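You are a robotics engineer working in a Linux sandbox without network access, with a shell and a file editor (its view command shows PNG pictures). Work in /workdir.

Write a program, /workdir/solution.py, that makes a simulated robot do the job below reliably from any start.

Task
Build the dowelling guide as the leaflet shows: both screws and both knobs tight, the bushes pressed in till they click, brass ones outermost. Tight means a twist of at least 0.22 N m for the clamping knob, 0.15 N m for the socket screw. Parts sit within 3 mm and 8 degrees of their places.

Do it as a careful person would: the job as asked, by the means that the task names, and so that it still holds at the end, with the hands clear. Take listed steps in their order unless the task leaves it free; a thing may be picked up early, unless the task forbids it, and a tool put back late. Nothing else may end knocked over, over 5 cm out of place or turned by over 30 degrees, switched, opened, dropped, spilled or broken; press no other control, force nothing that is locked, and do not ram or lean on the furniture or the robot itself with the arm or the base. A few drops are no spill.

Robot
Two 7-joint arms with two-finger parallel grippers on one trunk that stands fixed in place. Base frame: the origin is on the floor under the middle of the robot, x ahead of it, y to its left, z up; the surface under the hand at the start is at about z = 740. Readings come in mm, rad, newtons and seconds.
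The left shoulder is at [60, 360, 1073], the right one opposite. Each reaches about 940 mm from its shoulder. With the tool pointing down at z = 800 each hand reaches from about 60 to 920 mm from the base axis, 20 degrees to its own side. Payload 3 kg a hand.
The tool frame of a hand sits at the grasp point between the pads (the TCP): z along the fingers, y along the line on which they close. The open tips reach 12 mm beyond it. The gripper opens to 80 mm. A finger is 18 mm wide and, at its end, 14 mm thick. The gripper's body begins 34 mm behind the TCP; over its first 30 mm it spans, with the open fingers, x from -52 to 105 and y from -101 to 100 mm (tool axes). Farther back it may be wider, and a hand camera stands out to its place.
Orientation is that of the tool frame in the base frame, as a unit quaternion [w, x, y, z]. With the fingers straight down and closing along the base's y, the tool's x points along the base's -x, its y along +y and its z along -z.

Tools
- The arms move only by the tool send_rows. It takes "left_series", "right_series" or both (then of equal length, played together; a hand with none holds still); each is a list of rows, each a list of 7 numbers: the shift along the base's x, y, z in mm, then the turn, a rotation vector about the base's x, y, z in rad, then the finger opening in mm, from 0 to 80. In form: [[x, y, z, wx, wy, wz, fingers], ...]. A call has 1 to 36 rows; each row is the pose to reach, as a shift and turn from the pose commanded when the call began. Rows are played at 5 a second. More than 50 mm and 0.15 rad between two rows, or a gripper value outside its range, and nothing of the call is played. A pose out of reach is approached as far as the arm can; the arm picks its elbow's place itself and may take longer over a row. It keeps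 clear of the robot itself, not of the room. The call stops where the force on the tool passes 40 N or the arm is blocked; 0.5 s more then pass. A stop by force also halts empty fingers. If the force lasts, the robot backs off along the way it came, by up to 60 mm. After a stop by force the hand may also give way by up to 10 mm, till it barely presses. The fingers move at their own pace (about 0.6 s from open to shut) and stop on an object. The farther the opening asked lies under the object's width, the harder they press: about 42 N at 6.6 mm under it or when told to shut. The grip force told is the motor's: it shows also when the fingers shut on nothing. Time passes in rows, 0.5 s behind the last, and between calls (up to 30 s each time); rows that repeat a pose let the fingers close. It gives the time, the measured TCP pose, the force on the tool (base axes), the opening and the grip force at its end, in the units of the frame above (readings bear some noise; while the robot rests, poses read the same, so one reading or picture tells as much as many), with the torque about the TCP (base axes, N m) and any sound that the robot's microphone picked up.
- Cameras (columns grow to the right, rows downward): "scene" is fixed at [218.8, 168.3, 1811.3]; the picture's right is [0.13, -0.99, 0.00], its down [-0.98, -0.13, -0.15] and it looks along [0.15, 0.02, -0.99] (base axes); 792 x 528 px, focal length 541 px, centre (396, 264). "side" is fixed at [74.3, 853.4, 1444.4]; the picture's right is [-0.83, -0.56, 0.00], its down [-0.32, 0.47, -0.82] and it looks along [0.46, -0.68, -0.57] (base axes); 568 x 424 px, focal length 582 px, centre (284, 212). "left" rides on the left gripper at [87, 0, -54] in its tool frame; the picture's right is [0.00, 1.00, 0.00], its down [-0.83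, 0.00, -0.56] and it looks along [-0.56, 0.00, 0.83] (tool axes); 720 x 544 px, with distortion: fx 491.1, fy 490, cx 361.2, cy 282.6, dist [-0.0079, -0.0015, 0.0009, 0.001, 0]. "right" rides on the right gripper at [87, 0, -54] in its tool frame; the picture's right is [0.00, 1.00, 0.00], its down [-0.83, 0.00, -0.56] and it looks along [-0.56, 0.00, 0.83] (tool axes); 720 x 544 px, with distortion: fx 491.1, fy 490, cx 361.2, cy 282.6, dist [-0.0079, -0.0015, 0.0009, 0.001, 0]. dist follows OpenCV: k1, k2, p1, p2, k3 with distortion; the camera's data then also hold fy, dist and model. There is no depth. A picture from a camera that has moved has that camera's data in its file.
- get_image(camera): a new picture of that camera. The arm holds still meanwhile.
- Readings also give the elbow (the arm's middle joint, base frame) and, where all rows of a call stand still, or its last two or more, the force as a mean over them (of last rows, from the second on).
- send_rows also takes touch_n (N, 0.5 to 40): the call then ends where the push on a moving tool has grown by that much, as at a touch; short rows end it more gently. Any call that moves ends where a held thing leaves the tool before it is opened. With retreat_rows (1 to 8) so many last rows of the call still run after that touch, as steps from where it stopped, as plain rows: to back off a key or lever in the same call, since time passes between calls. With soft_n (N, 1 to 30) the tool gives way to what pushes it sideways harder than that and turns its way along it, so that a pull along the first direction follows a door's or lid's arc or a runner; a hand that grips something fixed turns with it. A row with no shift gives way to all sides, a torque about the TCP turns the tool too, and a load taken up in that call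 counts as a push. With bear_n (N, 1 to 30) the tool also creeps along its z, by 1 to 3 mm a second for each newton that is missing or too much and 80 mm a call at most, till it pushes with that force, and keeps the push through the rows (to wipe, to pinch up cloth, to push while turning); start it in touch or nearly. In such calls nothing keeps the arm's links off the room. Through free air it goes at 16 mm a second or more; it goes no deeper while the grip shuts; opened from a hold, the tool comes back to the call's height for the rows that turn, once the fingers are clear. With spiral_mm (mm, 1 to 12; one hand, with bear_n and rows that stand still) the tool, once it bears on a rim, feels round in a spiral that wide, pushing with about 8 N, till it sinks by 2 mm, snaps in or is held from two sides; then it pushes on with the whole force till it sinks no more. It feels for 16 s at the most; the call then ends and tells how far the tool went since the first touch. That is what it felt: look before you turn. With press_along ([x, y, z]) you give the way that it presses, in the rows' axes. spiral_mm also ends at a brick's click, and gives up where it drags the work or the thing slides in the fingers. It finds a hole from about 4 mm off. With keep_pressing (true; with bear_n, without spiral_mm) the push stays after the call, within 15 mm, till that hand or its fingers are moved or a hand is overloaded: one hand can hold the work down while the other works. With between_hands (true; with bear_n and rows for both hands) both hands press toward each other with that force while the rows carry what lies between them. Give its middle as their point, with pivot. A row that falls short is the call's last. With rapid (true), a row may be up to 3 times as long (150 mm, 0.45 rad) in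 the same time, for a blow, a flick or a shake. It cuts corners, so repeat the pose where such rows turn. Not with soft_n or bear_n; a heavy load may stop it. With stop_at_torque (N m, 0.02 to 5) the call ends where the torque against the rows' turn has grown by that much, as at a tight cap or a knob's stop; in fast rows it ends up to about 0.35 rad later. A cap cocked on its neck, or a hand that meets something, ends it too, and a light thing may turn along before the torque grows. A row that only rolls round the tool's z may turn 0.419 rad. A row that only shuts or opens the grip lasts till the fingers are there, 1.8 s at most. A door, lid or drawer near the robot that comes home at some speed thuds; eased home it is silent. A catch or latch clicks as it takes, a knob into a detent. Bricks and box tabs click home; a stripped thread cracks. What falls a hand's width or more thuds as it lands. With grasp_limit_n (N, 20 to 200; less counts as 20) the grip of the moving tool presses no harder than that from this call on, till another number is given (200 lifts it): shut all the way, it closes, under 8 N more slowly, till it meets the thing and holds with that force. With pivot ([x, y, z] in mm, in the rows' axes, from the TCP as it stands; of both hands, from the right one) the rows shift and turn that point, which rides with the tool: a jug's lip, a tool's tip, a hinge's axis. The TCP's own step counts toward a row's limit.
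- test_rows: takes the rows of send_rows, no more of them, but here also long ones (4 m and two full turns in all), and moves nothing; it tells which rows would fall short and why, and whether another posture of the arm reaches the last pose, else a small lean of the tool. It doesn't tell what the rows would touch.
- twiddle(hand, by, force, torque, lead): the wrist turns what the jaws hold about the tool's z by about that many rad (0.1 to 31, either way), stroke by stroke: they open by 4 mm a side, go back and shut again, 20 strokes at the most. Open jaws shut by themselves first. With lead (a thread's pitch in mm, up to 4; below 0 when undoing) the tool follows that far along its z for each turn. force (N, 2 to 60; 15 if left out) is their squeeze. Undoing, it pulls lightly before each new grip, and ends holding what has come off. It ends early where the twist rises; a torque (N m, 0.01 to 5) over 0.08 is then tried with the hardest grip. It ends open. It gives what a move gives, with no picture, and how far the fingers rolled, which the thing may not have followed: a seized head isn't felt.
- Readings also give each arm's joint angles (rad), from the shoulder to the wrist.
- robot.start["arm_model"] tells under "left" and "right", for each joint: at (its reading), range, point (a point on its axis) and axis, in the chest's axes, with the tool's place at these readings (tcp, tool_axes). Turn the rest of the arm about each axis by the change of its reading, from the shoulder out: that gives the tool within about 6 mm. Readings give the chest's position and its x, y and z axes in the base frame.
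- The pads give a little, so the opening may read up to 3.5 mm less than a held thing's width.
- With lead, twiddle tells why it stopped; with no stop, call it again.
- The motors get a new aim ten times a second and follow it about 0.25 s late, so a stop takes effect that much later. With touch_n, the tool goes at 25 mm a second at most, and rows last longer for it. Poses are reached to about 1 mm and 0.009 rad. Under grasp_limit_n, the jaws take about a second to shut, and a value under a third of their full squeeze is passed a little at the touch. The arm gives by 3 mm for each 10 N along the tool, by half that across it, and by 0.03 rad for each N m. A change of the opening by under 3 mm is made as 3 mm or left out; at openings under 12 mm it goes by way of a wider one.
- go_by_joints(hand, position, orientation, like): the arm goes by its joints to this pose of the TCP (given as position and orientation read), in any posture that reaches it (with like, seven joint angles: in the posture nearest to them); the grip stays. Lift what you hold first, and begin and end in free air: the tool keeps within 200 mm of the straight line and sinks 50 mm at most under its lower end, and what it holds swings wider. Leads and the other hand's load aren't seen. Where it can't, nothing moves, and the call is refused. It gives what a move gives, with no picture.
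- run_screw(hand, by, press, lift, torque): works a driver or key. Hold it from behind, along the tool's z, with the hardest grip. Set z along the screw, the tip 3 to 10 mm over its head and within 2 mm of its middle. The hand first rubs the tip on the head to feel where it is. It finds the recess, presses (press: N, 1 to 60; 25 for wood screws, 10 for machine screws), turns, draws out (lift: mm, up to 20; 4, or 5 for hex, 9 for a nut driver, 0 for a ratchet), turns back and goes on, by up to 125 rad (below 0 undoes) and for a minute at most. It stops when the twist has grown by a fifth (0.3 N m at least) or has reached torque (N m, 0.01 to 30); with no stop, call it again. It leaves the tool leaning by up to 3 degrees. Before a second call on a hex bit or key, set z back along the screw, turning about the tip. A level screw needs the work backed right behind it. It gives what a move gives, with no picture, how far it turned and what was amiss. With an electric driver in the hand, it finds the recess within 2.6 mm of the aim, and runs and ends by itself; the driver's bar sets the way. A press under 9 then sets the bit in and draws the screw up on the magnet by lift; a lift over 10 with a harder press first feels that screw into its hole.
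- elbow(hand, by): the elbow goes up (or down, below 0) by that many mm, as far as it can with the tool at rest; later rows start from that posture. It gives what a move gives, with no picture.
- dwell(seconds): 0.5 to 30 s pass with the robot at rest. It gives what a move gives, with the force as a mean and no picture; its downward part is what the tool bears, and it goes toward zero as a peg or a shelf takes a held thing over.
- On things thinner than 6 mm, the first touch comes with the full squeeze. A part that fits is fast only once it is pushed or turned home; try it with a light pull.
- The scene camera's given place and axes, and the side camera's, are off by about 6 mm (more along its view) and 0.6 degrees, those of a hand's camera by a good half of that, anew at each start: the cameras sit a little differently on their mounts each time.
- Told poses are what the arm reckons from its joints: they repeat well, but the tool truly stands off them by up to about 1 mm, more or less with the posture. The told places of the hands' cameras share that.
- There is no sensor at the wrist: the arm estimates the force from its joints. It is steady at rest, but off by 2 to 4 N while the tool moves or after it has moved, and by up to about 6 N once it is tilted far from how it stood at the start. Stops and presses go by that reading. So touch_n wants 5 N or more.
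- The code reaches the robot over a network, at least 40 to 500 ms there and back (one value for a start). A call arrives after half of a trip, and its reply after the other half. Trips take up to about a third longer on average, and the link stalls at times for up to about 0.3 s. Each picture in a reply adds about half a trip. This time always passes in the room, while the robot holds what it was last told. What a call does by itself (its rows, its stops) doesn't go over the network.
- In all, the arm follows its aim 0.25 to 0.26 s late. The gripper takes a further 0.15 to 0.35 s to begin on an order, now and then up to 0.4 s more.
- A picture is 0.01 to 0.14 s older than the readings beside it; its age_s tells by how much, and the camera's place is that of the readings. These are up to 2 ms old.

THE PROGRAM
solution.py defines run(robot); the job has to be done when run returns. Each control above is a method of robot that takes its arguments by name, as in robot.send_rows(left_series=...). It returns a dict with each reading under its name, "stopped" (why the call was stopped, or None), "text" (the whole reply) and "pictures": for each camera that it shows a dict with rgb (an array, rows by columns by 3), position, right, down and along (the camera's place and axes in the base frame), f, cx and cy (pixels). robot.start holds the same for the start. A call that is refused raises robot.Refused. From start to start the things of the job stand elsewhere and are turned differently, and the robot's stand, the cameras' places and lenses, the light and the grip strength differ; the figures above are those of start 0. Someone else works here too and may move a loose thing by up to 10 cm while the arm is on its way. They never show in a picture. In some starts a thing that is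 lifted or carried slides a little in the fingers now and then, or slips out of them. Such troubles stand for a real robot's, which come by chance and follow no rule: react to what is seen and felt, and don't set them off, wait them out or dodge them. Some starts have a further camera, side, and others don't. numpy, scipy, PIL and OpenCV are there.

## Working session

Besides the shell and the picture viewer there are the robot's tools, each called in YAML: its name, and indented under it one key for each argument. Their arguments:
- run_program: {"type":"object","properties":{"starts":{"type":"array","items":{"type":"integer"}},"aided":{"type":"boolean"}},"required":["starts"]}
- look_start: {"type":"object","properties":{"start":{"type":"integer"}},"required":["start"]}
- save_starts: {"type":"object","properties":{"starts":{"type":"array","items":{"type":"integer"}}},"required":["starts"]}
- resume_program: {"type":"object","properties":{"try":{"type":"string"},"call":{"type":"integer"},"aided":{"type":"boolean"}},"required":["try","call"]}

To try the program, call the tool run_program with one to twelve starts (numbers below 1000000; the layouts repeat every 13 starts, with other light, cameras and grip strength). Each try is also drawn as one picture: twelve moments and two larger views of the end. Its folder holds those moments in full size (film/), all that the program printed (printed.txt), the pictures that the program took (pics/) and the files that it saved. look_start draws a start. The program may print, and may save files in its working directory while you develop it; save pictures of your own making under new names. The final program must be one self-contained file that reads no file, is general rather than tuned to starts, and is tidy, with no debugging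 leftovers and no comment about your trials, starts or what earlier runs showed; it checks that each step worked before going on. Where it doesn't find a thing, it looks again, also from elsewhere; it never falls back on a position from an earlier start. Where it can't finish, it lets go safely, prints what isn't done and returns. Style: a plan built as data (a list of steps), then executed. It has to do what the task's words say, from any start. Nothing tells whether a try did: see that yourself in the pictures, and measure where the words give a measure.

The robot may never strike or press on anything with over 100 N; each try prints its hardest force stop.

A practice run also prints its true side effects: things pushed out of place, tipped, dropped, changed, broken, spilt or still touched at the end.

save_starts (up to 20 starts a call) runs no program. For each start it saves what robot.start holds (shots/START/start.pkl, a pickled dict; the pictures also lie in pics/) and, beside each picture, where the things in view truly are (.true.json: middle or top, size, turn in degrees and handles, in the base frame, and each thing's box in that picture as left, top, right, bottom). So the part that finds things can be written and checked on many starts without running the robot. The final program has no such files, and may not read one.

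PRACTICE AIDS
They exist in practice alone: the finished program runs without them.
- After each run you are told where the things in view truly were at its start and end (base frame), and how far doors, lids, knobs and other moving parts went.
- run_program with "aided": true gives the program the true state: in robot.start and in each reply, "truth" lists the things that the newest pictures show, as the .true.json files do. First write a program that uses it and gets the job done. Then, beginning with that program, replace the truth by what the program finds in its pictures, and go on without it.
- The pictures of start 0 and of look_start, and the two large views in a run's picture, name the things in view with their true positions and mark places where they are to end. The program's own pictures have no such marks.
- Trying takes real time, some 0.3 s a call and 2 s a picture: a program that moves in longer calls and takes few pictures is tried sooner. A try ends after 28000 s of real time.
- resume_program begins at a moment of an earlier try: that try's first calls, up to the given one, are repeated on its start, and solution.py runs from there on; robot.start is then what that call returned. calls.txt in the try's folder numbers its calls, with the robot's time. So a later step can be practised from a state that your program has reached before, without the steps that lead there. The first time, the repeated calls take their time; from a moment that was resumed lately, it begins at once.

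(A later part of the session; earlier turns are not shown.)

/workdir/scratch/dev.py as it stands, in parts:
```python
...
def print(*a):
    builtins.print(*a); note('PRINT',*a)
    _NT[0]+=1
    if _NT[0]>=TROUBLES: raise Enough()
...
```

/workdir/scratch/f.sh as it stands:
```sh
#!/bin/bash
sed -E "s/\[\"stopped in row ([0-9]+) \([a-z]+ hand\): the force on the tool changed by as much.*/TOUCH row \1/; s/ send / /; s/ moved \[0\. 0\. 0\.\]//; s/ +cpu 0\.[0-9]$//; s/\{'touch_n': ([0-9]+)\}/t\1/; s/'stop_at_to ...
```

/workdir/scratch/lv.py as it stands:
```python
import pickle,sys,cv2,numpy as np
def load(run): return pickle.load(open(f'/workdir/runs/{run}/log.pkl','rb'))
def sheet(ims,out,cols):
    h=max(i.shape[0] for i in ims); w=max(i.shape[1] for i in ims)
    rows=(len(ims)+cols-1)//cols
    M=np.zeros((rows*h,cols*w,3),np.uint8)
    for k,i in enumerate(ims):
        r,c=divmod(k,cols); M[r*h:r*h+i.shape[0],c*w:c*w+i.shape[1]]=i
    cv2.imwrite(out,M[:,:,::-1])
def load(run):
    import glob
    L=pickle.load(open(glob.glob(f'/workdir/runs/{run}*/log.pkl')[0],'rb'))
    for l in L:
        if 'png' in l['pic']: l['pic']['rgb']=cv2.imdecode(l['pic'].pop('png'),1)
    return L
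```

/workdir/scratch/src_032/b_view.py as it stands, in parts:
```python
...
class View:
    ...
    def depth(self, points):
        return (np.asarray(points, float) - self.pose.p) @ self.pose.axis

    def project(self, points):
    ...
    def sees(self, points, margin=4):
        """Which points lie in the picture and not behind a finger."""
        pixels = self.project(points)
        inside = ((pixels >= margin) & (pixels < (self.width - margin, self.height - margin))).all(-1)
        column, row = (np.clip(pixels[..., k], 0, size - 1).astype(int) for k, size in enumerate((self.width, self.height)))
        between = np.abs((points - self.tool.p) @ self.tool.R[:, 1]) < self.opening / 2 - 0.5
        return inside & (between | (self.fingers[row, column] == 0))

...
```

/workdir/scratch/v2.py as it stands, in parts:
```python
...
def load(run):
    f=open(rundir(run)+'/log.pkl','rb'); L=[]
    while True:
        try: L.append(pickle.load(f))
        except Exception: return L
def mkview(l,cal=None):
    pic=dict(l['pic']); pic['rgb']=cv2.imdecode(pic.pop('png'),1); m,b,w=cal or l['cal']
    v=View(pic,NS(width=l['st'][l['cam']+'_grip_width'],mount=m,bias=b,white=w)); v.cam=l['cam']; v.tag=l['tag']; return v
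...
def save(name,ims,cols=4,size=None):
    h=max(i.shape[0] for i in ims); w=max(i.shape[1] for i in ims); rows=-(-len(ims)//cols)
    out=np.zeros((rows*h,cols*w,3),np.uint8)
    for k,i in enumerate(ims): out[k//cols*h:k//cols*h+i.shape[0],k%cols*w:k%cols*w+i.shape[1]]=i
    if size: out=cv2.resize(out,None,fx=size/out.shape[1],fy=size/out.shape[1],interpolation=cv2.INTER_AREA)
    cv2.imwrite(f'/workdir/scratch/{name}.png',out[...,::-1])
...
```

```bash
cd /workdir; awk '/^STEP 18/,/^STEP 19/' runs/033_start86/trace.txt | grep -v "^refit True \(base\|guide\)\|photograph\|^      " | grep -vE "send [lr] [0-9]+  p\[[0-9.]+, [-0-9.]+, (9[5-9][0-9]|1[0-9][0-9][0-9])" | scratch/f.sh 200; grep -n "snap\|^STEP \(1[89]\|2\)" runs/033_start86/trace.txt | cut -c1-100
```

```text
STEP 18 press a brass bush in call 633 t 1114.2 real 2007
plan_pick cost 8.2 left p[ 361.  -144.7  767. ] lean 0 yaw -103 held[ 0.  0. 24.] psi 0 w 19.8 o 31.8  cpu 2.4
   #636 1125.9 go_b r 0  p[440.2, -470.3, 1039.8] F[0.5, 1.0, -1.9] T0.16 w49.4 
   #638 1131.3 l 22  p[360.5, -144.6, 809.2] F[1.5, 0.1, 1.3] T0.17 w31.7 
   #639 pic 109 left approach
refit True brass bush [ 360.9 -145.2  752.9] yaw 1.7 tilt 0.0 err[-0.1 -0.2 -0.1] yaw -83.0 tilt 0 moved [-0.1 -0.5 -0. ] [0.9]
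   #640 1133.1 l 3  p[360.4, -144.5, 797.1] F[0.2, 0.3, 1.7] T0.11 w31.7 
   #641 1135.4 l 8 t7 p[361.1, -145.7, 765.3] F[0.8, 0.8, 1.0] T0.21 w31.7 
   #642 1136.7 l 1  p[361.1, -145.7, 765.4] F[0.7, 1.1, 0.6] T0.18 w17.9 
   #643 1139.7 l 11  p[430.9, -145.4, 815.7] F[0.5, 1.8, 0.7] T0.19 w17.9 
   #644 pic 110 left pick
refit_load brass bush [ 431.5 -145.1  802.2] yaw 2.1 tilt 3.5 err[ 0.5 -0.1 -0.8] yaw -82.0 tilt 0 grasp [ 0.5  0.  13.4] rot 3.6  [0.89]
plan_put cost 3.9 left p[ 562.8 -136.8  824.3] lean 4 yaw -92 held[ 0.   0.4 23.3] psi 4 w 19 o 31
plan_put cost 3.9 left p[ 562.8 -136.8  824.3] lean 4 yaw -92 held[ 0.   0.4 23.3] psi 4 w 19 o 31
   #646 1142.8 l 8  p[562.3, -136.2, 876.3] F[0.5, 0.4, 0.3] T0.0 w17.9 
   #647 pic 111 left aim_at
refit_load brass bush [ 562.9 -136.7  862.9] yaw 13.3 tilt 0.5 err[-0.1  0.3 -1.1] yaw -70.0 tilt 4 grasp [ 0.5  0.2 13.4] rot 4.1  [0.93]
   #648 1145.2 l 6  p[562.0, -136.7, 837.9] F[0.2, 0.8, 1.0] T0.19 w17.9 
   #649 pic 112 left aim_at
refit_load brass bush [ 562.1 -137.2  824. ] yaw 12.6 tilt 0.3 err[ 0.1 -0.2 -1. ] yaw -71.0 tilt 4 grasp [ 0.6 -0.2 13.8] rot 4.1  [0.92]
   #650 1146.8 l 2  p[562.4, -135.5, 839.1] F[0.5, 1.0, 0.5] T0.08 w17.9 
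   #651 1148.5 l 5 t7 p[562.4, -136.2, 824.2] F[1.5, 1.6, 5.8] T0.11 w17.9 
   #652 1150.5 l 1  p[562.5, -136.2, 824.5] F[1.2, 0.5, 0.9] T-0.02 w30.9 
   #653 1152.2 l 5  p[561.4, -135.9, 867.7] F[0.9, 0.8, 0.3] T-0.1 w30.9 
   #654 1153.3 l 2  p[562.7, -136.4, 868.7] F[0.6, 0.7, 0.5] T-0.09 w30.9 
   #655 pic 113 left confirm
refit True brass bush [ 562.5 -137.2  809.9] yaw 12.7 tilt 0.0 err[-0.5 -1.2 -1.1] yaw -71.0 tilt 0 moved [ 0.1 -0.7  0. ] [0.86]
   #659 1162.6 r 16  p[562.6, -133.2, 844.3] F[-0.1, 1.0, -0.6] T0.15 w0.0 
   #660 1164.2 r 5 t7 p[562.6, -133.8, 833.1] F[0.9, 0.5, -0.2] T-0.03 w0.0 TOUCH row 5
   #661 1165.5 r 2 t7 p[562.7, -133.7, 833.0] F[0.4, 0.0, -0.3] T0.22 w0.0 TOUCH row 2
   #662 1168.2 r 12  p[563.7, -133.8, 831.7] F[-1.8, 0.8, 4.8] T-0.01 w0.3 ['heard: snap', 'stopped in row 10 (right hand): the force on the tool passed its limit at 44 N (the readings are from after 
   #663 1169.5 r 3  p[562.4, -133.6, 839.6] F[-0.2, 1.1, -1.6] T0.12 w0.0 
   #664 1171.0 r 1  p[562.4, -133.5, 839.7] F[-0.2, 1.1, -1.6] T0.12 w40.0 
   #665 1172.7 r 5  p[562.2, -133.5, 884.7] F[-0.8, 0.0, -0.6] T0.05 w40.0 
   #666 pic 114 right confirm
refit True brass bush [ 562.5 -136.9  809.9] yaw 13.9 tilt 0.0 err[-0.5 -0.9 -0.1] yaw -71.0 tilt 0 moved [ 0.  -0.2  0. ] [1.05]
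STEP 19 press a steel bush in call 666 t 1172.7 real 2087
107:STEP 2 set a socket screw in the bar call 77 t 124.5 real 158
807:STEP 18 press a brass bush in call 633 t 1114.2 real 2007
845:   #662 1168.2 send r 12  p[563.7, -133.8, 831.7] F[-1.8, 0.8, 4.8] T-0.01 w0.3 ['heard: snap', 
853:STEP 19 press a steel bush in call 666 t 1172.7 real 2087
888:   #690 1209.7 send r 12  p[565.6, -97.6, 831.7] F[-1.2, 0.6, -0.1] T0.05 w9.4 ['heard: snap', '
896:STEP 20 press a steel bush in call 694 t 1214.0 real 2171
932:   #719 1251.6 send r 12  p[565.3, -67.0, 831.8] F[-0.8, 0.8, -1.0] T0.21 w0.0 ['heard: snap', '
940:STEP 21 press a brass bush in call 723 t 1256.0 real 2253
975:   #747 1292.2 send r 12  p[568.2, -32.4, 831.7] F[-0.8, -0.6, 4.6] T0.09 w9.9 ['heard: snap', '
1086:STEP 22 take the hands away call 826 t 1401.3 real 2460
```

```bash
cd /workdir; awk '/^STEP 1 /,/PRINT/' runs/033_start88/trace.txt | scratch/f.sh 200; grep -m3 "inspect False\|inspect True" runs/033_start88/trace.txt | scratch/f.sh 200; python3 - <<'EOF'
exec(open('/workdir/scratch/v2.py').read())
L=load('033_start88')
i=[k for k,l in enumerate(L) if l['tag']=='inspect'][:3]; print(i)
print([t for t in L[i[0]]['truth'] if 'bar' in t['name']])
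P=np.array([628,80,770.]); ims=[]
for k,l in enumerate(L[:60]):
    if k>29:
        v=mkview(l)
        if v.sees(P[None],100)[0]:
            q=v.project(P).astype(int); r=int(100*v.focal[0]/v.depth(P)); im=np.pad(v.rgb,((r,r),(r,r),(0,0)))[q[1]:q[1]+2*r,q[0]:q[0]+2*r]; ims.append(cv2.resize(im,(400,400)))
save('o',ims[::max(1,len(ims)//6)][:6],3)
EOF
```

```text
STEP 1 lay the stop bar in the recess call 57 t 68.7 real 111
plan_pick NONE  cpu 3.1
   #59 91.7 l 8  p[438.9, 469.7, 1039.7] F[-0.5, 0.7, 0.4] T0.02 w19.8 
   #61 96.8 r 22  p[698.5, -53.9, 861.7] F[1.0, 0.2, 0.9] T-0.01 w30.1 
   #62 pic 28 right inspect
   #64 98.0 r 2  p[698.5, -53.5, 867.9] F[-0.7, 0.1, -0.2] T-0.29 w30.1 
   #65 102.0 r 17  p[683.3, -74.6, 859.4] F[-0.9, 0.0, 1.1] T-0.1 w30.1 
   #66 pic 29 right inspect
   #68 103.2 r 2  p[682.9, -74.8, 868.0] F[0.8, 0.0, 1.3] T-0.23 w30.1 
   #69 106.5 r 14  p[706.1, -58.0, 861.7] F[1.2, -0.1, 0.4] T-0.02 w30.1 
   #70 pic 30 right inspect
inspect True stop bar [701.7 -56.7 749. ] yaw -3.0 tilt 0.0  moved [-0.   0.1 -0. ] [1.21, 1.15]
plan_pick NONE  cpu 2.7
plan_drag left [698.2   3.  770. ] lean 0 shift [-6.  16.5  0. ]  cpu 21.6
   #72 134.8 r 15  p[440.6, -469.3, 1040.1] F[0.9, -0.2, 0.6] T-0.12 w30.1 
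   #74 139.3 l 19  p[697.5, 1.7, 830.0] F[-1.2, -0.2, 0.4] T0.13 w0.0 
   #75 140.7 l 4  p[697.9, 2.7, 809.9] F[0.9, 0.4, 2.6] T0.01 w0.0 
   #76 143.8 l 12 t6 p[698.4, 0.5, 770.2] F[-0.6, -0.1, 1.9] T0.05 w0.0 TOUCH row 12
   #77 145.1 l 3 t6 p[698.2, 1.2, 770.2] F[-1.2, 0.5, 1.5] T0.04 w0.0 TOUCH row 3
   #78 147.2 l 8 t25 p[693.3, 16.1, 770.2] F[2.3, -4.2, 5.2] T-0.07 w0.0 
   #79 149.2 l 7  p[692.4, 17.5, 807.5] F[1.0, -0.6, 0.7] T-0.1 w0.0 
   #80 150.2 l 2  p[693.7, 15.9, 810.1] F[0.5, 0.3, 1.1] T-0.17 w0.0 
   #82 154.5 l 18  p[438.5, 468.8, 1039.9] F[1.6, 0.6, 0.6] T0.05 w0.0 
   #83 157.8 l 13  p[439.8, 469.1, 1040.3] F[0.7, 0.1, 0.6] T-0.16 w0.0 
   #84 pic 31 right photograph
   #85 159.1 l 3  p[439.9, 469.1, 1040.3] F[1.0, 1.1, 0.9] T-0.05 w0.0 
   #86 pic 32 right photograph
   #87 161.8 l 10  p[439.2, 468.4, 1040.0] F[-0.1, 0.7, 1.0] T-0.11 w0.0 
   #88 pic 33 right photograph
   #89 163.0 l 3  p[439.4, 469.3, 1039.9] F[1.8, 0.7, 2.3] T-0.06 w0.0 
   #90 pic 34 right photograph
   #91 165.5 l 9  p[440.4, 469.5, 1039.9] F[0.4, 0.8, 1.3] T0.09 w0.0 
   #92 pic 35 right photograph
   #93 166.8 l 3  p[439.4, 468.1, 1040.2] F[0.6, -0.7, 2.1] T0.23 w0.0 
   #94 pic 36 right photograph
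   #95 168.9 l 7  p[438.9, 469.5, 1039.4] F[-0.3, 0.8, 1.2] T0.02 w0.0 
   #96 pic 37 right photograph
   #97 170.2 l 3  p[440.0, 468.2, 1040.7] F[-1.3, 1.4, 1.4] T-0.04 w0.0 
   #98 pic 38 right photograph
   #99 174.0 l 12  p[603.9, 25.0, 1016.8] F[-0.5, -0.1, 1.4] T-0.05 w19.9 
   #100 pic 39 left photograph
   #101 176.2 l 3  p[636.7, -13.3, 1017.8] F[-0.6, 1.6, 2.5] T0.14 w19.9 
   #102 pic 40 left photograph
   #103 178.7 l 9  p[585.9, 178.2, 1087.9] F[0.6, 0.1, 0.9] T-0.16 w19.9 
   #104 pic 41 left photograph
   #105 179.9 l 3  p[611.0, 149.5, 1118.6] F[0.1, 1.0, -0.1] T-0.05 w19.9 
   #106 pic 42 left photograph
   #107 182.4 l 9  p[604.1, 214.1, 1015.9] F[0.0, -0.2, 1.8] T0.04 w19.9 
   #108 pic 43 left photograph
   #109 183.7 l 3  p[637.1, 176.6, 1019.0] F[0.6, 1.0, 1.2] T-0.08 w19.9 
   #110 pic 44 left photograph
   #111 185.9 l 7  p[415.8, 234.1, 1015.7] F[0.7, -1.2, 1.4] T-0.04 w19.9 
   #112 pic 45 left photograph
   #113 187.2 l 3  p[449.0, 194.2, 1018.4] F[-0.3, 1.8, 0.2] T0.05 w19.9 
   #114 pic 46 left photograph
survey 
      work board [489.9  14.9 746. ] yaw 179.9 tilt 0.0 
      base [531.   14.9 788. ] yaw -0.0 tilt 0.0 err[ 0.  -0.1 -0. ] yaw -90.0 tilt 0
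      stand [ 566.  -175.1  763. ] yaw -90.0 tilt 0.0 
      washer rest [570.3 199.8 759. ] yaw 90.0 tilt 0.0 
      guide plate [431.9  15.  757. ] yaw 179.9 tilt 0.0 err[-0.1 -0.   0. ] yaw -90.0 tilt 0
      hex key [ 632.4 -175.2  809.2] yaw 0.0 tilt 0.1 
      knob [367. 115. 765.] yaw 18.8 tilt 0.0 err[0. 0. 0.] yaw 139.0 tilt 0
      knob [306.1   2.2 756. ] yaw 42.3 tilt 0.0 err[0.1 0.2 0. ] yaw 43.0 tilt 0
      brass bush [290.5 252.3 749.9] yaw 179.1 tilt 180.0 err[ 0.5 -0.7 -0.1] yaw -29.0 tilt 180
      washer [542.1 199.7 767. ] yaw -2.2 tilt 0.0 err[ 0.1 -0.3 -0. ] yaw -90.0 tilt 0
      washer [598.  199.9 767. ] yaw -2.9 tilt 0.0 err[ 0.  -0.1 -0. ] yaw -90.0 tilt 0
      steel bush [ 416.7 -120.2  761.9] yaw 0.7 tilt 0.0 err[-0.3 -0.2 -0.1] yaw -154.0 tilt 0
      steel bush [ 371.5 -117.9  761.9] yaw -0.5 tilt 0.0 err[-0.5  0.1 -0.1] yaw 153.0 tilt 0
      screw [ 489.  -210.6  757. ] yaw 164.1 tilt 81.6 err[-0.  -0.6  0. ] yaw -75.0 tilt 82
      screw [ 533.8 -222.6  756.5] yaw -35.3 tilt 81.3 err[-0.2 -0.6 -0.5] yaw -137.0 tilt 82
      spacer [480.1 172.9 763. ] yaw -1.6 tilt 0.0 err[ 0.1 -0.1 -0. ] yaw -2.0 tilt 0
      spacer [ 391.6 -188.9  763. ] yaw 24.1 tilt 0.0 err[-0.4  0.1  0. ] yaw -66.0 tilt 0
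      brass bush [688.6  42.5 748.8] yaw 1.6 tilt 74.0 err[-0.4 -0.5 -0.2] yaw -50.0 tilt 73
      stop bar [696.8 -40.8 748. ] yaw 177.3 tilt 2.4 err[ 0.8 -0.8 -1. ] yaw -93.0 tilt 180  [1.14, 1.05, 1.14, 1.05, 1.14, 1.05] cpu 4.4
plan_pick NONE  cpu 2.8
   #116 196.7 l 8  p[438.9, 470.2, 1040.0] F[1.1, -1.2, 1.6] T0.13 w19.9 
   #118 202.4 r 25  p[693.3, -39.2, 861.3] F[0.4, 0.1, 1.3] T-0.04 w30.1 
   #119 pic 47 right inspect
   #121 203.6 r 2  p[693.6, -39.5, 875.4] F[-0.1, 1.3, 0.4] T-0.17 w30.1 
   #122 208.4 r 21  p[678.5, -59.6, 858.4] F[0.5, 0.1, 0.6] T-0.04 w30.1 
   #123 pic 48 right inspect
   #125 209.6 r 2  p[678.3, -59.6, 867.5] F[-0.6, 0.2, 0.0] T-0.28 w30.1 
   #126 213.0 r 14  p[701.3, -41.2, 861.3] F[0.9, 0.6, 0.5] T0.08 w30.1 
   #127 pic 49 right inspect
inspect True stop bar [696.4 -40.6 749. ] yaw 177.2 tilt 0.0 err[ 0.4 -0.6  0. ] yaw -93.0 tilt 180 moved [-0.4  0.2  1. ] [1.28, 1.27]
plan_pick cost 85.0 right p[694.6  23.8 765.8] lean 27 yaw 90 held[  0.  -64.5  26.4] psi 22 w 22 o 35  cpu 2.2
   #129 216.5 r 2  p[701.0, -41.2, 875.6] F[1.1, 0.0, 0.5] T-0.15 w30.1 
   #130 222.7 r 28  p[684.9, 40.6, 803.2] F[-1.1, -0.4, 0.5] T0.02 w35.1 
   #131 pic 50 right approach
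refit True stop bar [696.3 -40.5 749. ] yaw 177.3 tilt 0.0 err[ 0.3 -0.5  0. ] yaw -93.0 tilt 180 moved [-0.1  0.1  0. ] [1.34]
   #132 224.0 r 3  p[687.0, 36.6, 792.1] F[0.2, 0.1, 0.1] T-0.17 w35.1 
   #133 226.2 r 8 t7 p[695.2, 24.5, 766.1] F[0.0, -0.7, 0.7] T-0.03 w35.1 TOUCH row 8
   #134 227.2 r 2 t7 p[695.2, 24.6, 766.0] F[-1.5, -1.0, 6.1] T-0.01 w35.1 
   #135 228.2 r 1  p[695.3, 25.3, 765.7] F[-1.4, 0.4, 4.6] T-0.08 w22.6 
   #136 230.2 r 7  p[695.6, 24.4, 813.3] F[-0.4, 0.4, -1.8] T-0.38 w21.6 
   #137 231.2 r 2  p[695.5, 25.2, 815.3] F[-0.3, 0.0, -1.0] T-0.34 w21.6 
   #138 pic 51 right pick
refit_load stop bar [703.9 -42.1 792.6] yaw -177.3 tilt 15.4 err[-4.1 -6.1 15.6] yaw -83.0 tilt 158 grasp [52.   0.7 47.6] rot 28.2  [0.51, 0.53, 0.76, 0.44, 0.57]
plan_put cost 19.2 right p[559.   83.2 802.4] lean 28 yaw 91 held[  0.  -68.3  26.4] psi 28 w 24 o 29
plan_put cost 19.2 right p[559.   83.2 802.4] lean 28 yaw 91 held[  0.  -68.3  26.4] psi 28 w 24 o 29
   #140 233.9 r 11  p[559.2, 85.5, 885.7] F[-0.7, 0.7, 0.5] T-0.07 w0.0 ['stopped in row 10 (right hand): the held thing left the tool
PRINT lay the stop bar in the recess: the stop bar slipped out of the right hand
inspect True stop bar [701.7 -56.7 749. ] yaw -3.0 tilt 0.0  moved [-0.   0.1 -0. ] [1.21, 1.15]
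inspect True stop bar [696.4 -40.6 749. ] yaw 177.2 tilt 0.0 err[ 0.4 -0.6  0. ] yaw -93.0 tilt 180 moved [-0.4  0.2  1. ] [1.28, 1.27]
inspect False stop bar [257.7 -12.1 751.2] yaw -86.3 tilt 90.8 err[-370.3  -92.1  -18.8] yaw -25.0 tilt 162 [0.21, 0.21, 0.2, 0.21, 0.21, 0.2] cpu 1.4
[28, 29, 30]
[]
```

View /workdir/scratch/o.png

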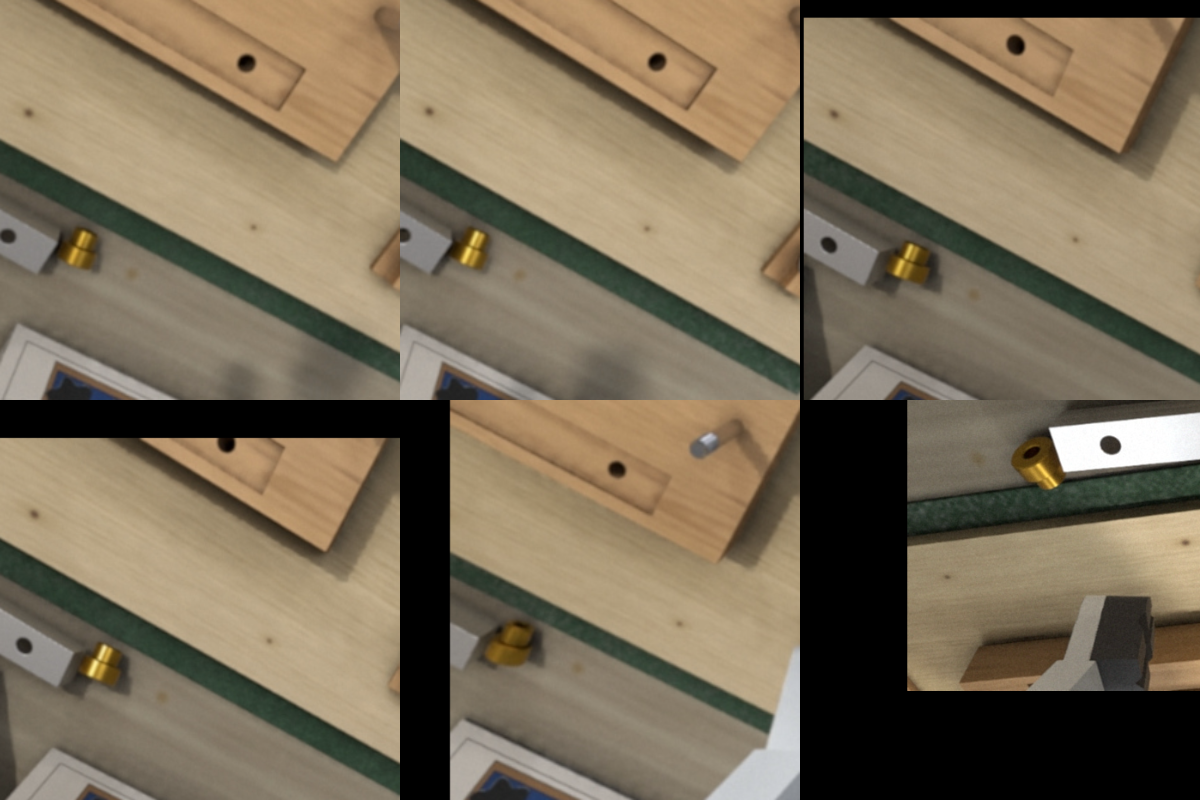

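```bash
cd /workdir; wc -l src/*.py; ls runs | tail -20; cat scratch/mk.sh; cat scratch/f.sh; cat scratch/tr.sh
```

```text
    95 src/a_geom.py
   125 src/b_view.py
   124 src/c_shape.py
    70 src/d_fit.py
   140 src/e_kinds.py
   166 src/f_world.py
   181 src/g_find.py
   191 src/h_hand.py
   247 src/i_grasp.py
   508 src/j_cell.py
   281 src/k_steps.py
  2128 total
031_start71
031_start74
031_start75
031_start77
032_start78
032_start79
032_start80
032_start81
032_start82
032_start83
032_start84
032_start85
033_start86
033_start87
033_start88
033_start89
033_start90
033_start91
033_start93
033_start94
#!/bin/bash
# usage: mk.sh ['python line']   (development build)
cd /workdir; cat src/*.py scratch/dev.py > solution.py; echo -e "$1" >> solution.py; python3 -m py_compile solution.py
#!/bin/bash
sed -E "s/\[\"stopped in row ([0-9]+) \([a-z]+ hand\): the force on the tool changed by as much.*/TOUCH row \1/; s/ send / /; s/ moved \[0\. 0\. 0\.\]//; s/ +cpu 0\.[0-9]$//; s/\{'touch_n': ([0-9]+)\}/t\1/; s/'stop_at_torque'/sat/; s/ \((left|right) hand\): the torque grew.*/ TORQUE/; s/; the commanded pose.*//; s/socket screw/screw/; s/\{'bear_n': 10, 'spiral.*-1\]\}/SPIRAL/" | cut -c1-${1:-190}
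#!/bin/bash
# usage: tr.sh run from to [width]   (trace between two call numbers, condensed)
awk -v a=$2 -v b=$3 '/^   #/{n=substr($1,2)+0} n>=a && n<=b' /workdir/runs/$1*/trace.txt | sed -E "s/\[\"stopped in row ([0-9]+) \([a-z]+ hand\): the force on the tool changed by as much.*/TOUCH row \1/; s/ moved \[0\. 0\. 0\.\]//; s/ +cpu 0\.[0-9]$//; s/\{'touch_n': ([0-9]+)\}/t\1/; s/ send / /; s/socket screw/screw/" | cut -c1-${4:-200}
```

```bash
cd /workdir; cat src/k_steps.py
```

```text
# ---------------------------------------------------------------- the steps of the job

PITCH, STROKE = 1.25, 240   # mm a turn of the threads; degrees a stroke of the wrist
SCREW_TORQUE = 0.45         # N m, with a margin over the 0.15 asked
KNOB_TORQUES = ((2, 0.5), (3, 0.36), (5, 0.3))  # a mean of so many noisy readings over so many N m proves the 0.22 asked


def misfit(thing, seat, world):
    """How far a thing is from sitting in the seat, as a share of what is allowed. The key has a loose fit."""
    goal = nearest_turn([pose.shifted(-seat.drop * Z) for pose in seat.goals(world)], thing.pose)
    off = thing.middle - goal(thing.shape.middle)
    turned = abs(wrap(thing.pose.yaw - goal.yaw)) if seat.kind in (BAR, PLATE, SPACER) else 0
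    tipped = np.radians(angle(thing.pose.axis, goal.axis)) * thing.shape.radius
    aside = max(np.hypot(*off[:2]), tipped)
    return max(aside / (10 if seat.kind is KEY else 1.8), off[2] / seat.play, -off[2] / 3, turned / 5)


def occupant(cell, seat):
    """The thing that is nearest to the seat."""
    place = seat.pose(cell.world)(seat.kind.shape.middle)
    return min(cell.world.all(seat.kind), key=lambda thing: np.linalg.norm(thing.middle - place), default=None)


def filled(cell, seat):
    """Whether a part sits in the seat already. If one of its kind has been lost sight of, look there."""
    world = cell.world
    if seat.kind in world.missing():
        guess = Thing(seat.kind, seat.pose(world))
        if cell.inspect(guess, FAIR) and misfit(guess, seat, world) < 1:
            world.add(seat.kind, guess.pose)
    thing = occupant(cell, seat)
    return thing is not None and misfit(thing, seat, world) < 1


def confirm(cell, hand, thing, seat):
    """See that a thing just let go sits in the seat."""
    world, view = cell.world, hand.look()
    cell.refit_seat(seat, view)
    thing.pose = nearest_turn([pose.shifted(-seat.drop * Z) for pose in seat.goals(world)], thing.pose)
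    if not (cell.refit(thing, [view]) and misfit(thing, seat, world) < 0.75):
        if not (cell.inspect(thing) and misfit(thing, seat, world) < 1):
            raise Trouble(f"the {seat.kind.name} does not sit in its place")


def count_as_seated(cell, seat):
    thing = occupant(cell, seat)
    if thing.pose.tilt > 90:
        thing.pose = thing.pose @ Pose(2 * thing.shape.middle, turn(Y, 180))
    thing.pose = Pose((*thing.middle[:2], seat.pose(cell.world).p[2]), turn(Z, thing.pose.yaw))
    thing.seated = True


def put(cell, seat):
    """Fetch a part and set it in its seat."""
    if not filled(cell, seat):
        hand = cell.fetch(seat)
        thing = hand.load
        cell.let_go(hand, cell.lower(hand, seat))
        confirm(cell, hand, thing, seat)


def mount(cell, seat):
    put(cell, seat)
    count_as_seated(cell, seat)


def put_key_back(cell):
    put(cell, cell.key_seat)


def thread_left(cell, hand, seat):
    """See how far a screw or knob still has to go down its thread."""
    thing, view, finds = occupant(cell, seat), hand.look(), []
    if cell.refit_seat(seat, view):
        bottom, others = seat.pose(cell.world).p - seat.thread * Z, cell.world.beside(thing)
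        for rise, spun in product(np.linspace(0, seat.thread, 4), {0, seat.kind.period / 3, -seat.kind.period / 3}):
            pose = fit(thing.shape, Pose(bottom + rise * Z, turn(Z, spun) @ thing.pose.R), [view],
                       (0.1, 0.1, 3, 0.01, 0.01, 10), (8, 5, 3, 2), others)
            finds.append((merit(thing.kind, pose, [view], others), pose))
    worth, pose = likeliest(finds)
    if worth < 0.8 * LIKELY:
        raise Trouble(f"the {seat.kind.name} is not to be seen in its place")
    thing.pose = pose
    return pose.p[2] - bottom[2]


def roll(hand, place, end, sink=0.0):
    """Roll the upright hand about a place to the yaw `end`, sinking by so many mm."""
    start = hand.yaw(hand.pose)
    shares = [*np.linspace(0, 1, 2 + int(abs(end - start) / 22)), 1]
    hand.play([Pose(place - sink * t * Z, upright(start + t * (end - start))) for t in shares])


def screw_down(cell, seat, level, squeeze, stroke):
    """Work a screw or knob down its thread, the TCP `level` mm above its foot: grip it, have stroke(hand, thread left)
    turn it, let go and wind the wrist back, till a stroke tells that it was the last. Tells the thread then left."""
    thing, width = occupant(cell, seat), seat.kind.grips[0].width
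    start = thing.pose.p + level * Z
    sweeps = {hand: [Pose(start, upright(hand.mid_yaw(start) + off)) for off in (118, 0, 118 - STROKE)] for hand in cell.hands}
    hand = min(sweeps, key=lambda hand: sum(map(hand.effort, sweeps[hand])))
    wound, period = hand.mid_yaw(start) + 118, seat.kind.period or 1
    cell.travel(hand, Pose(start + 40 * Z, upright(wound)), width + 12, sweeps[hand])
    left = thread_left(cell, hand, seat)
    first = wound + wrap(thing.pose.yaw - wound, period)
    lowest = seat.pose(cell.world).p + (level - seat.thread) * Z
    hand.go((Pose(lowest + (left + 28) * Z, upright(first)), 8))
    if hand.feel(Pose(lowest + left * Z, upright(first))):
        raise Trouble(f"the fingers met something on their way to the {seat.kind.name}")
    for _ in range(20):
        hand.fingers(0, squeeze)
        if abs(hand.width - width) > 4:
            raise Trouble(f"the fingers missed the {seat.kind.name}")
        done, last = stroke(hand, left), hand.yaw(hand.pose)
        left -= PITCH * (first - last) / 360
        thing.pose = Pose(lowest + (max(left, 0) - level) * Z, turn(Z, last))
        if done:
            cell.let_go(hand, width + 12)
            return thread_left(cell, hand, seat)
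        if left < -3:
            break
        hand.fingers(width + 12)
        first = wound + wrap(last - wound, period)
        roll(hand, lowest + max(left, 0) * Z, first)
    raise Trouble(f"the {seat.kind.name} does not go down its thread")


def spin(hand, way):
    """Spin what the hand holds `way` mm down its thread, or as far as one stroke goes."""
    degrees = min(STROKE, 360 * way / PITCH)
    roll(hand, hand.pose.p, hand.yaw(hand.pose) - degrees, PITCH * degrees / 360)


def screw_stroke(hand, left):
    spin(hand, left + 0.5)
    return left + 0.4 < PITCH * STROKE / 360


def run_screw_in(cell, seat):
    """Run a screw in with a light grip, which slips once the head is down."""
    if not any(screw_down(cell, seat, 37.5, 20, screw_stroke) < 0.7 for _ in range(3)):
        raise Trouble("the screw does not go in")


def tighten_screw(cell, seat):
    """Turn a screw tight with the hex key. If it resists before it has turned at all, try a second time."""
    socket, resisted = Seat(KEY, BAR, (*seat.place[:2], 32 - seat.thread), 0, lean=3), False
    for _ in range(6):
        hand = cell.fetch(socket)
        cell.aim_at(hand, socket, 6)
        reply = hand.call("run_screw", hand=hand.name, by=12, press=10, lift=5, torque=SCREW_TORQUE)
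        hand.go((hand.pose.shifted(25 * Z), 6))
        if thread_left(cell, hand, seat) < 1.5 and "twist has grown" in reply["text"]:
            if resisted or reply["turned"] > 0.25:
                return
            resisted = True
    raise Trouble("the screw does not go tight")


def tighten_knob(cell, seat):
    """Spin a knob down its stud. The loose base would swing round with it as it goes tight, so take the last of the
    thread in small steps, pressing the base to the board and feeling the twist after each."""
    idle, twists = [], []

    def stroke(hand, left):
        idle.append(hand.twist)
        if left > 1:
            spin(hand, left - 0.7)
            return False
        end, tight = hand.yaw(hand.pose) - STROKE + 12, False
        hand.play([hand.pose.shifted(-7 * Z)] * 3)
        while not tight and hand.yaw(hand.pose) > end and hand.push > 8:
            hand.play([hand.pose.turned(turn(Z, -10))] * 3)
            twists.append(hand.twist)
            zero = np.median(idle + twists[:-5])
            tight = any(np.mean(twists[-count:]) - zero > least for count, least in KNOB_TORQUES if len(twists) >= count)
        hand.play([hand.pose.turned(turn(Z, 1)).shifted(6.5 * Z)] * 3)
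        return tight

    if screw_down(cell, seat, 25.5, 200, stroke) > 1.5:
        raise Trouble("the knob is stuck above the washer")


def press_in(cell, seat):
    """Set a bush in its hole and, unless it has clicked by then, press it with the finger tips, ever harder."""
    put(cell, seat)
    if not cell.clicked:
        top = seat.pose(cell.world)((0, -3 * np.sign(seat.place[1]), 20 + TIP))
        bush, spots = occupant(cell, seat), [Pose(top, upright(yaw)) for yaw in range(0, 360, 15)]
        move = cheapest(putting(cell.relief(bush), hand, spots, Pose(), 0, 1) for hand in cell.hands)
        if not (hand := move.hand):
            raise Trouble(f"there is no room to press the {seat.kind.name} in")
        cell.travel(hand, move.tool.shifted(12 * Z), 0, [move.tool])
        for step in (2, 4, 6):
            hand.feel(move.tool.shifted(-3 * Z))
            if not cell.clicked:
                hand.play(hand.between(hand.pose, hand.pose.shifted(-24 * Z), step))
            hand.go((move.tool.shifted(8 * Z), 5))
            if cell.clicked:
                break
        cell.let_go(hand, 40)
        confirm(cell, hand, bush, seat if cell.clicked else replace(seat, play=1.2))
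    count_as_seated(cell, seat)
    if not cell.clicked:
        print(f"The {seat.kind.name} sits flush, but no click was heard.")


def look_round(cell):
    """Find the things, and note how the key stands."""
    cell.survey(STAND, KEY)
    key = cell.world.the(STAND).pose.inv() @ cell.world.the(KEY).pose
    cell.key_seat = Seat(KEY, STAND, (0, 65 * np.sign(key.p[1]), 2), 20, lean=3, yaw=key.yaw)


def free_hands(cell):
    for hand in cell.hands:
        if not hand.load and hand.width > hand.opening + 2:
            cell.let_go(hand, hand.width + 12)
    for hand in cell.hands:
        if hand.load and hand.load.kind is KEY:
            put_key_back(cell)
        elif hand.load:
            cell.set_aside(hand)


# ---------------------------------------------------------------- the plan

SCREW_SEATS = [Seat(SCREW, BAR, (0, y, 0), 18, thread=6) for y in (46, -46)]
KNOB_SEATS = [Seat(KNOB, BASE, (-20, y, 67.5), 4.5, play=2.5, thread=7.5) for y in (86, -86)]

PLAN = [
    ("find the base and the parts", look_round),
    ("lay the stop bar in the recess", mount, Seat(BAR, BASE, (28, 0, 23), 3, play=1.6)),
    *[step for seat in SCREW_SEATS
      for step in (("set a socket screw in the bar", mount, seat), ("run a socket screw in", run_screw_in, seat))],
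    *[("tighten a socket screw", tighten_screw, seat) for seat in SCREW_SEATS],
    ("put the hex key back in its stand", put_key_back),
    *[("put a spacer on its stud", mount, Seat(SPACER, BASE, (-20, y, 26), 46)) for y in (86, -86)],
    ("put the guide plate on the studs", mount, Seat(PLATE, BASE, (-20, 0, 48), 14)),
    *[("put a washer on its stud", mount, Seat(WASHER, BASE, (-20, y, 58), 8, drop=6)) for y in (86, -86)],
    *[step for seat in KNOB_SEATS
      for step in (("set a knob on its stud", mount, seat), ("tighten a knob", tighten_knob, seat))],
    *[(f"press a {kind.name} in", press_in, Seat(kind, PLATE, (0, y, 0), 10, play=4))
      for kind, y in ((BRASS, 54), (STEEL, 18), (STEEL, -18), (BRASS, -54))],
    ("take the hands away", Cell.park),
]


def attempt(cell, title, action, *arguments):
    """Carry out one step; after a trouble, with free hands and a fresh look again. Tells whether it is done."""
    cell.shunned, troubles, upset = [], 0, False
    for hand in cell.hands:
        hand.barred, hand.clicked = [], False
    for _ in range(25):
        try:
            if upset:
                free_hands(cell)
                cell.survey()
                upset = False
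            action(cell, *arguments)
            return True
        except OutOfReach:
            continue
        except Trouble as trouble:
            print(f"{title}: {trouble}")
            troubles, upset = troubles + 1, True
            if troubles == 8:
                break
    return False


def run(robot):
    cell = Cell(robot)
    for done, step in enumerate(PLAN):
        if not attempt(cell, *step):
            attempt(cell, "put down what the hands hold", free_hands)
            attempt(cell, *PLAN[-1])
            print("Not done: " + "; ".join(title for title, *_ in PLAN[done:]))
            return
    print("The dowelling guide is built.")
```

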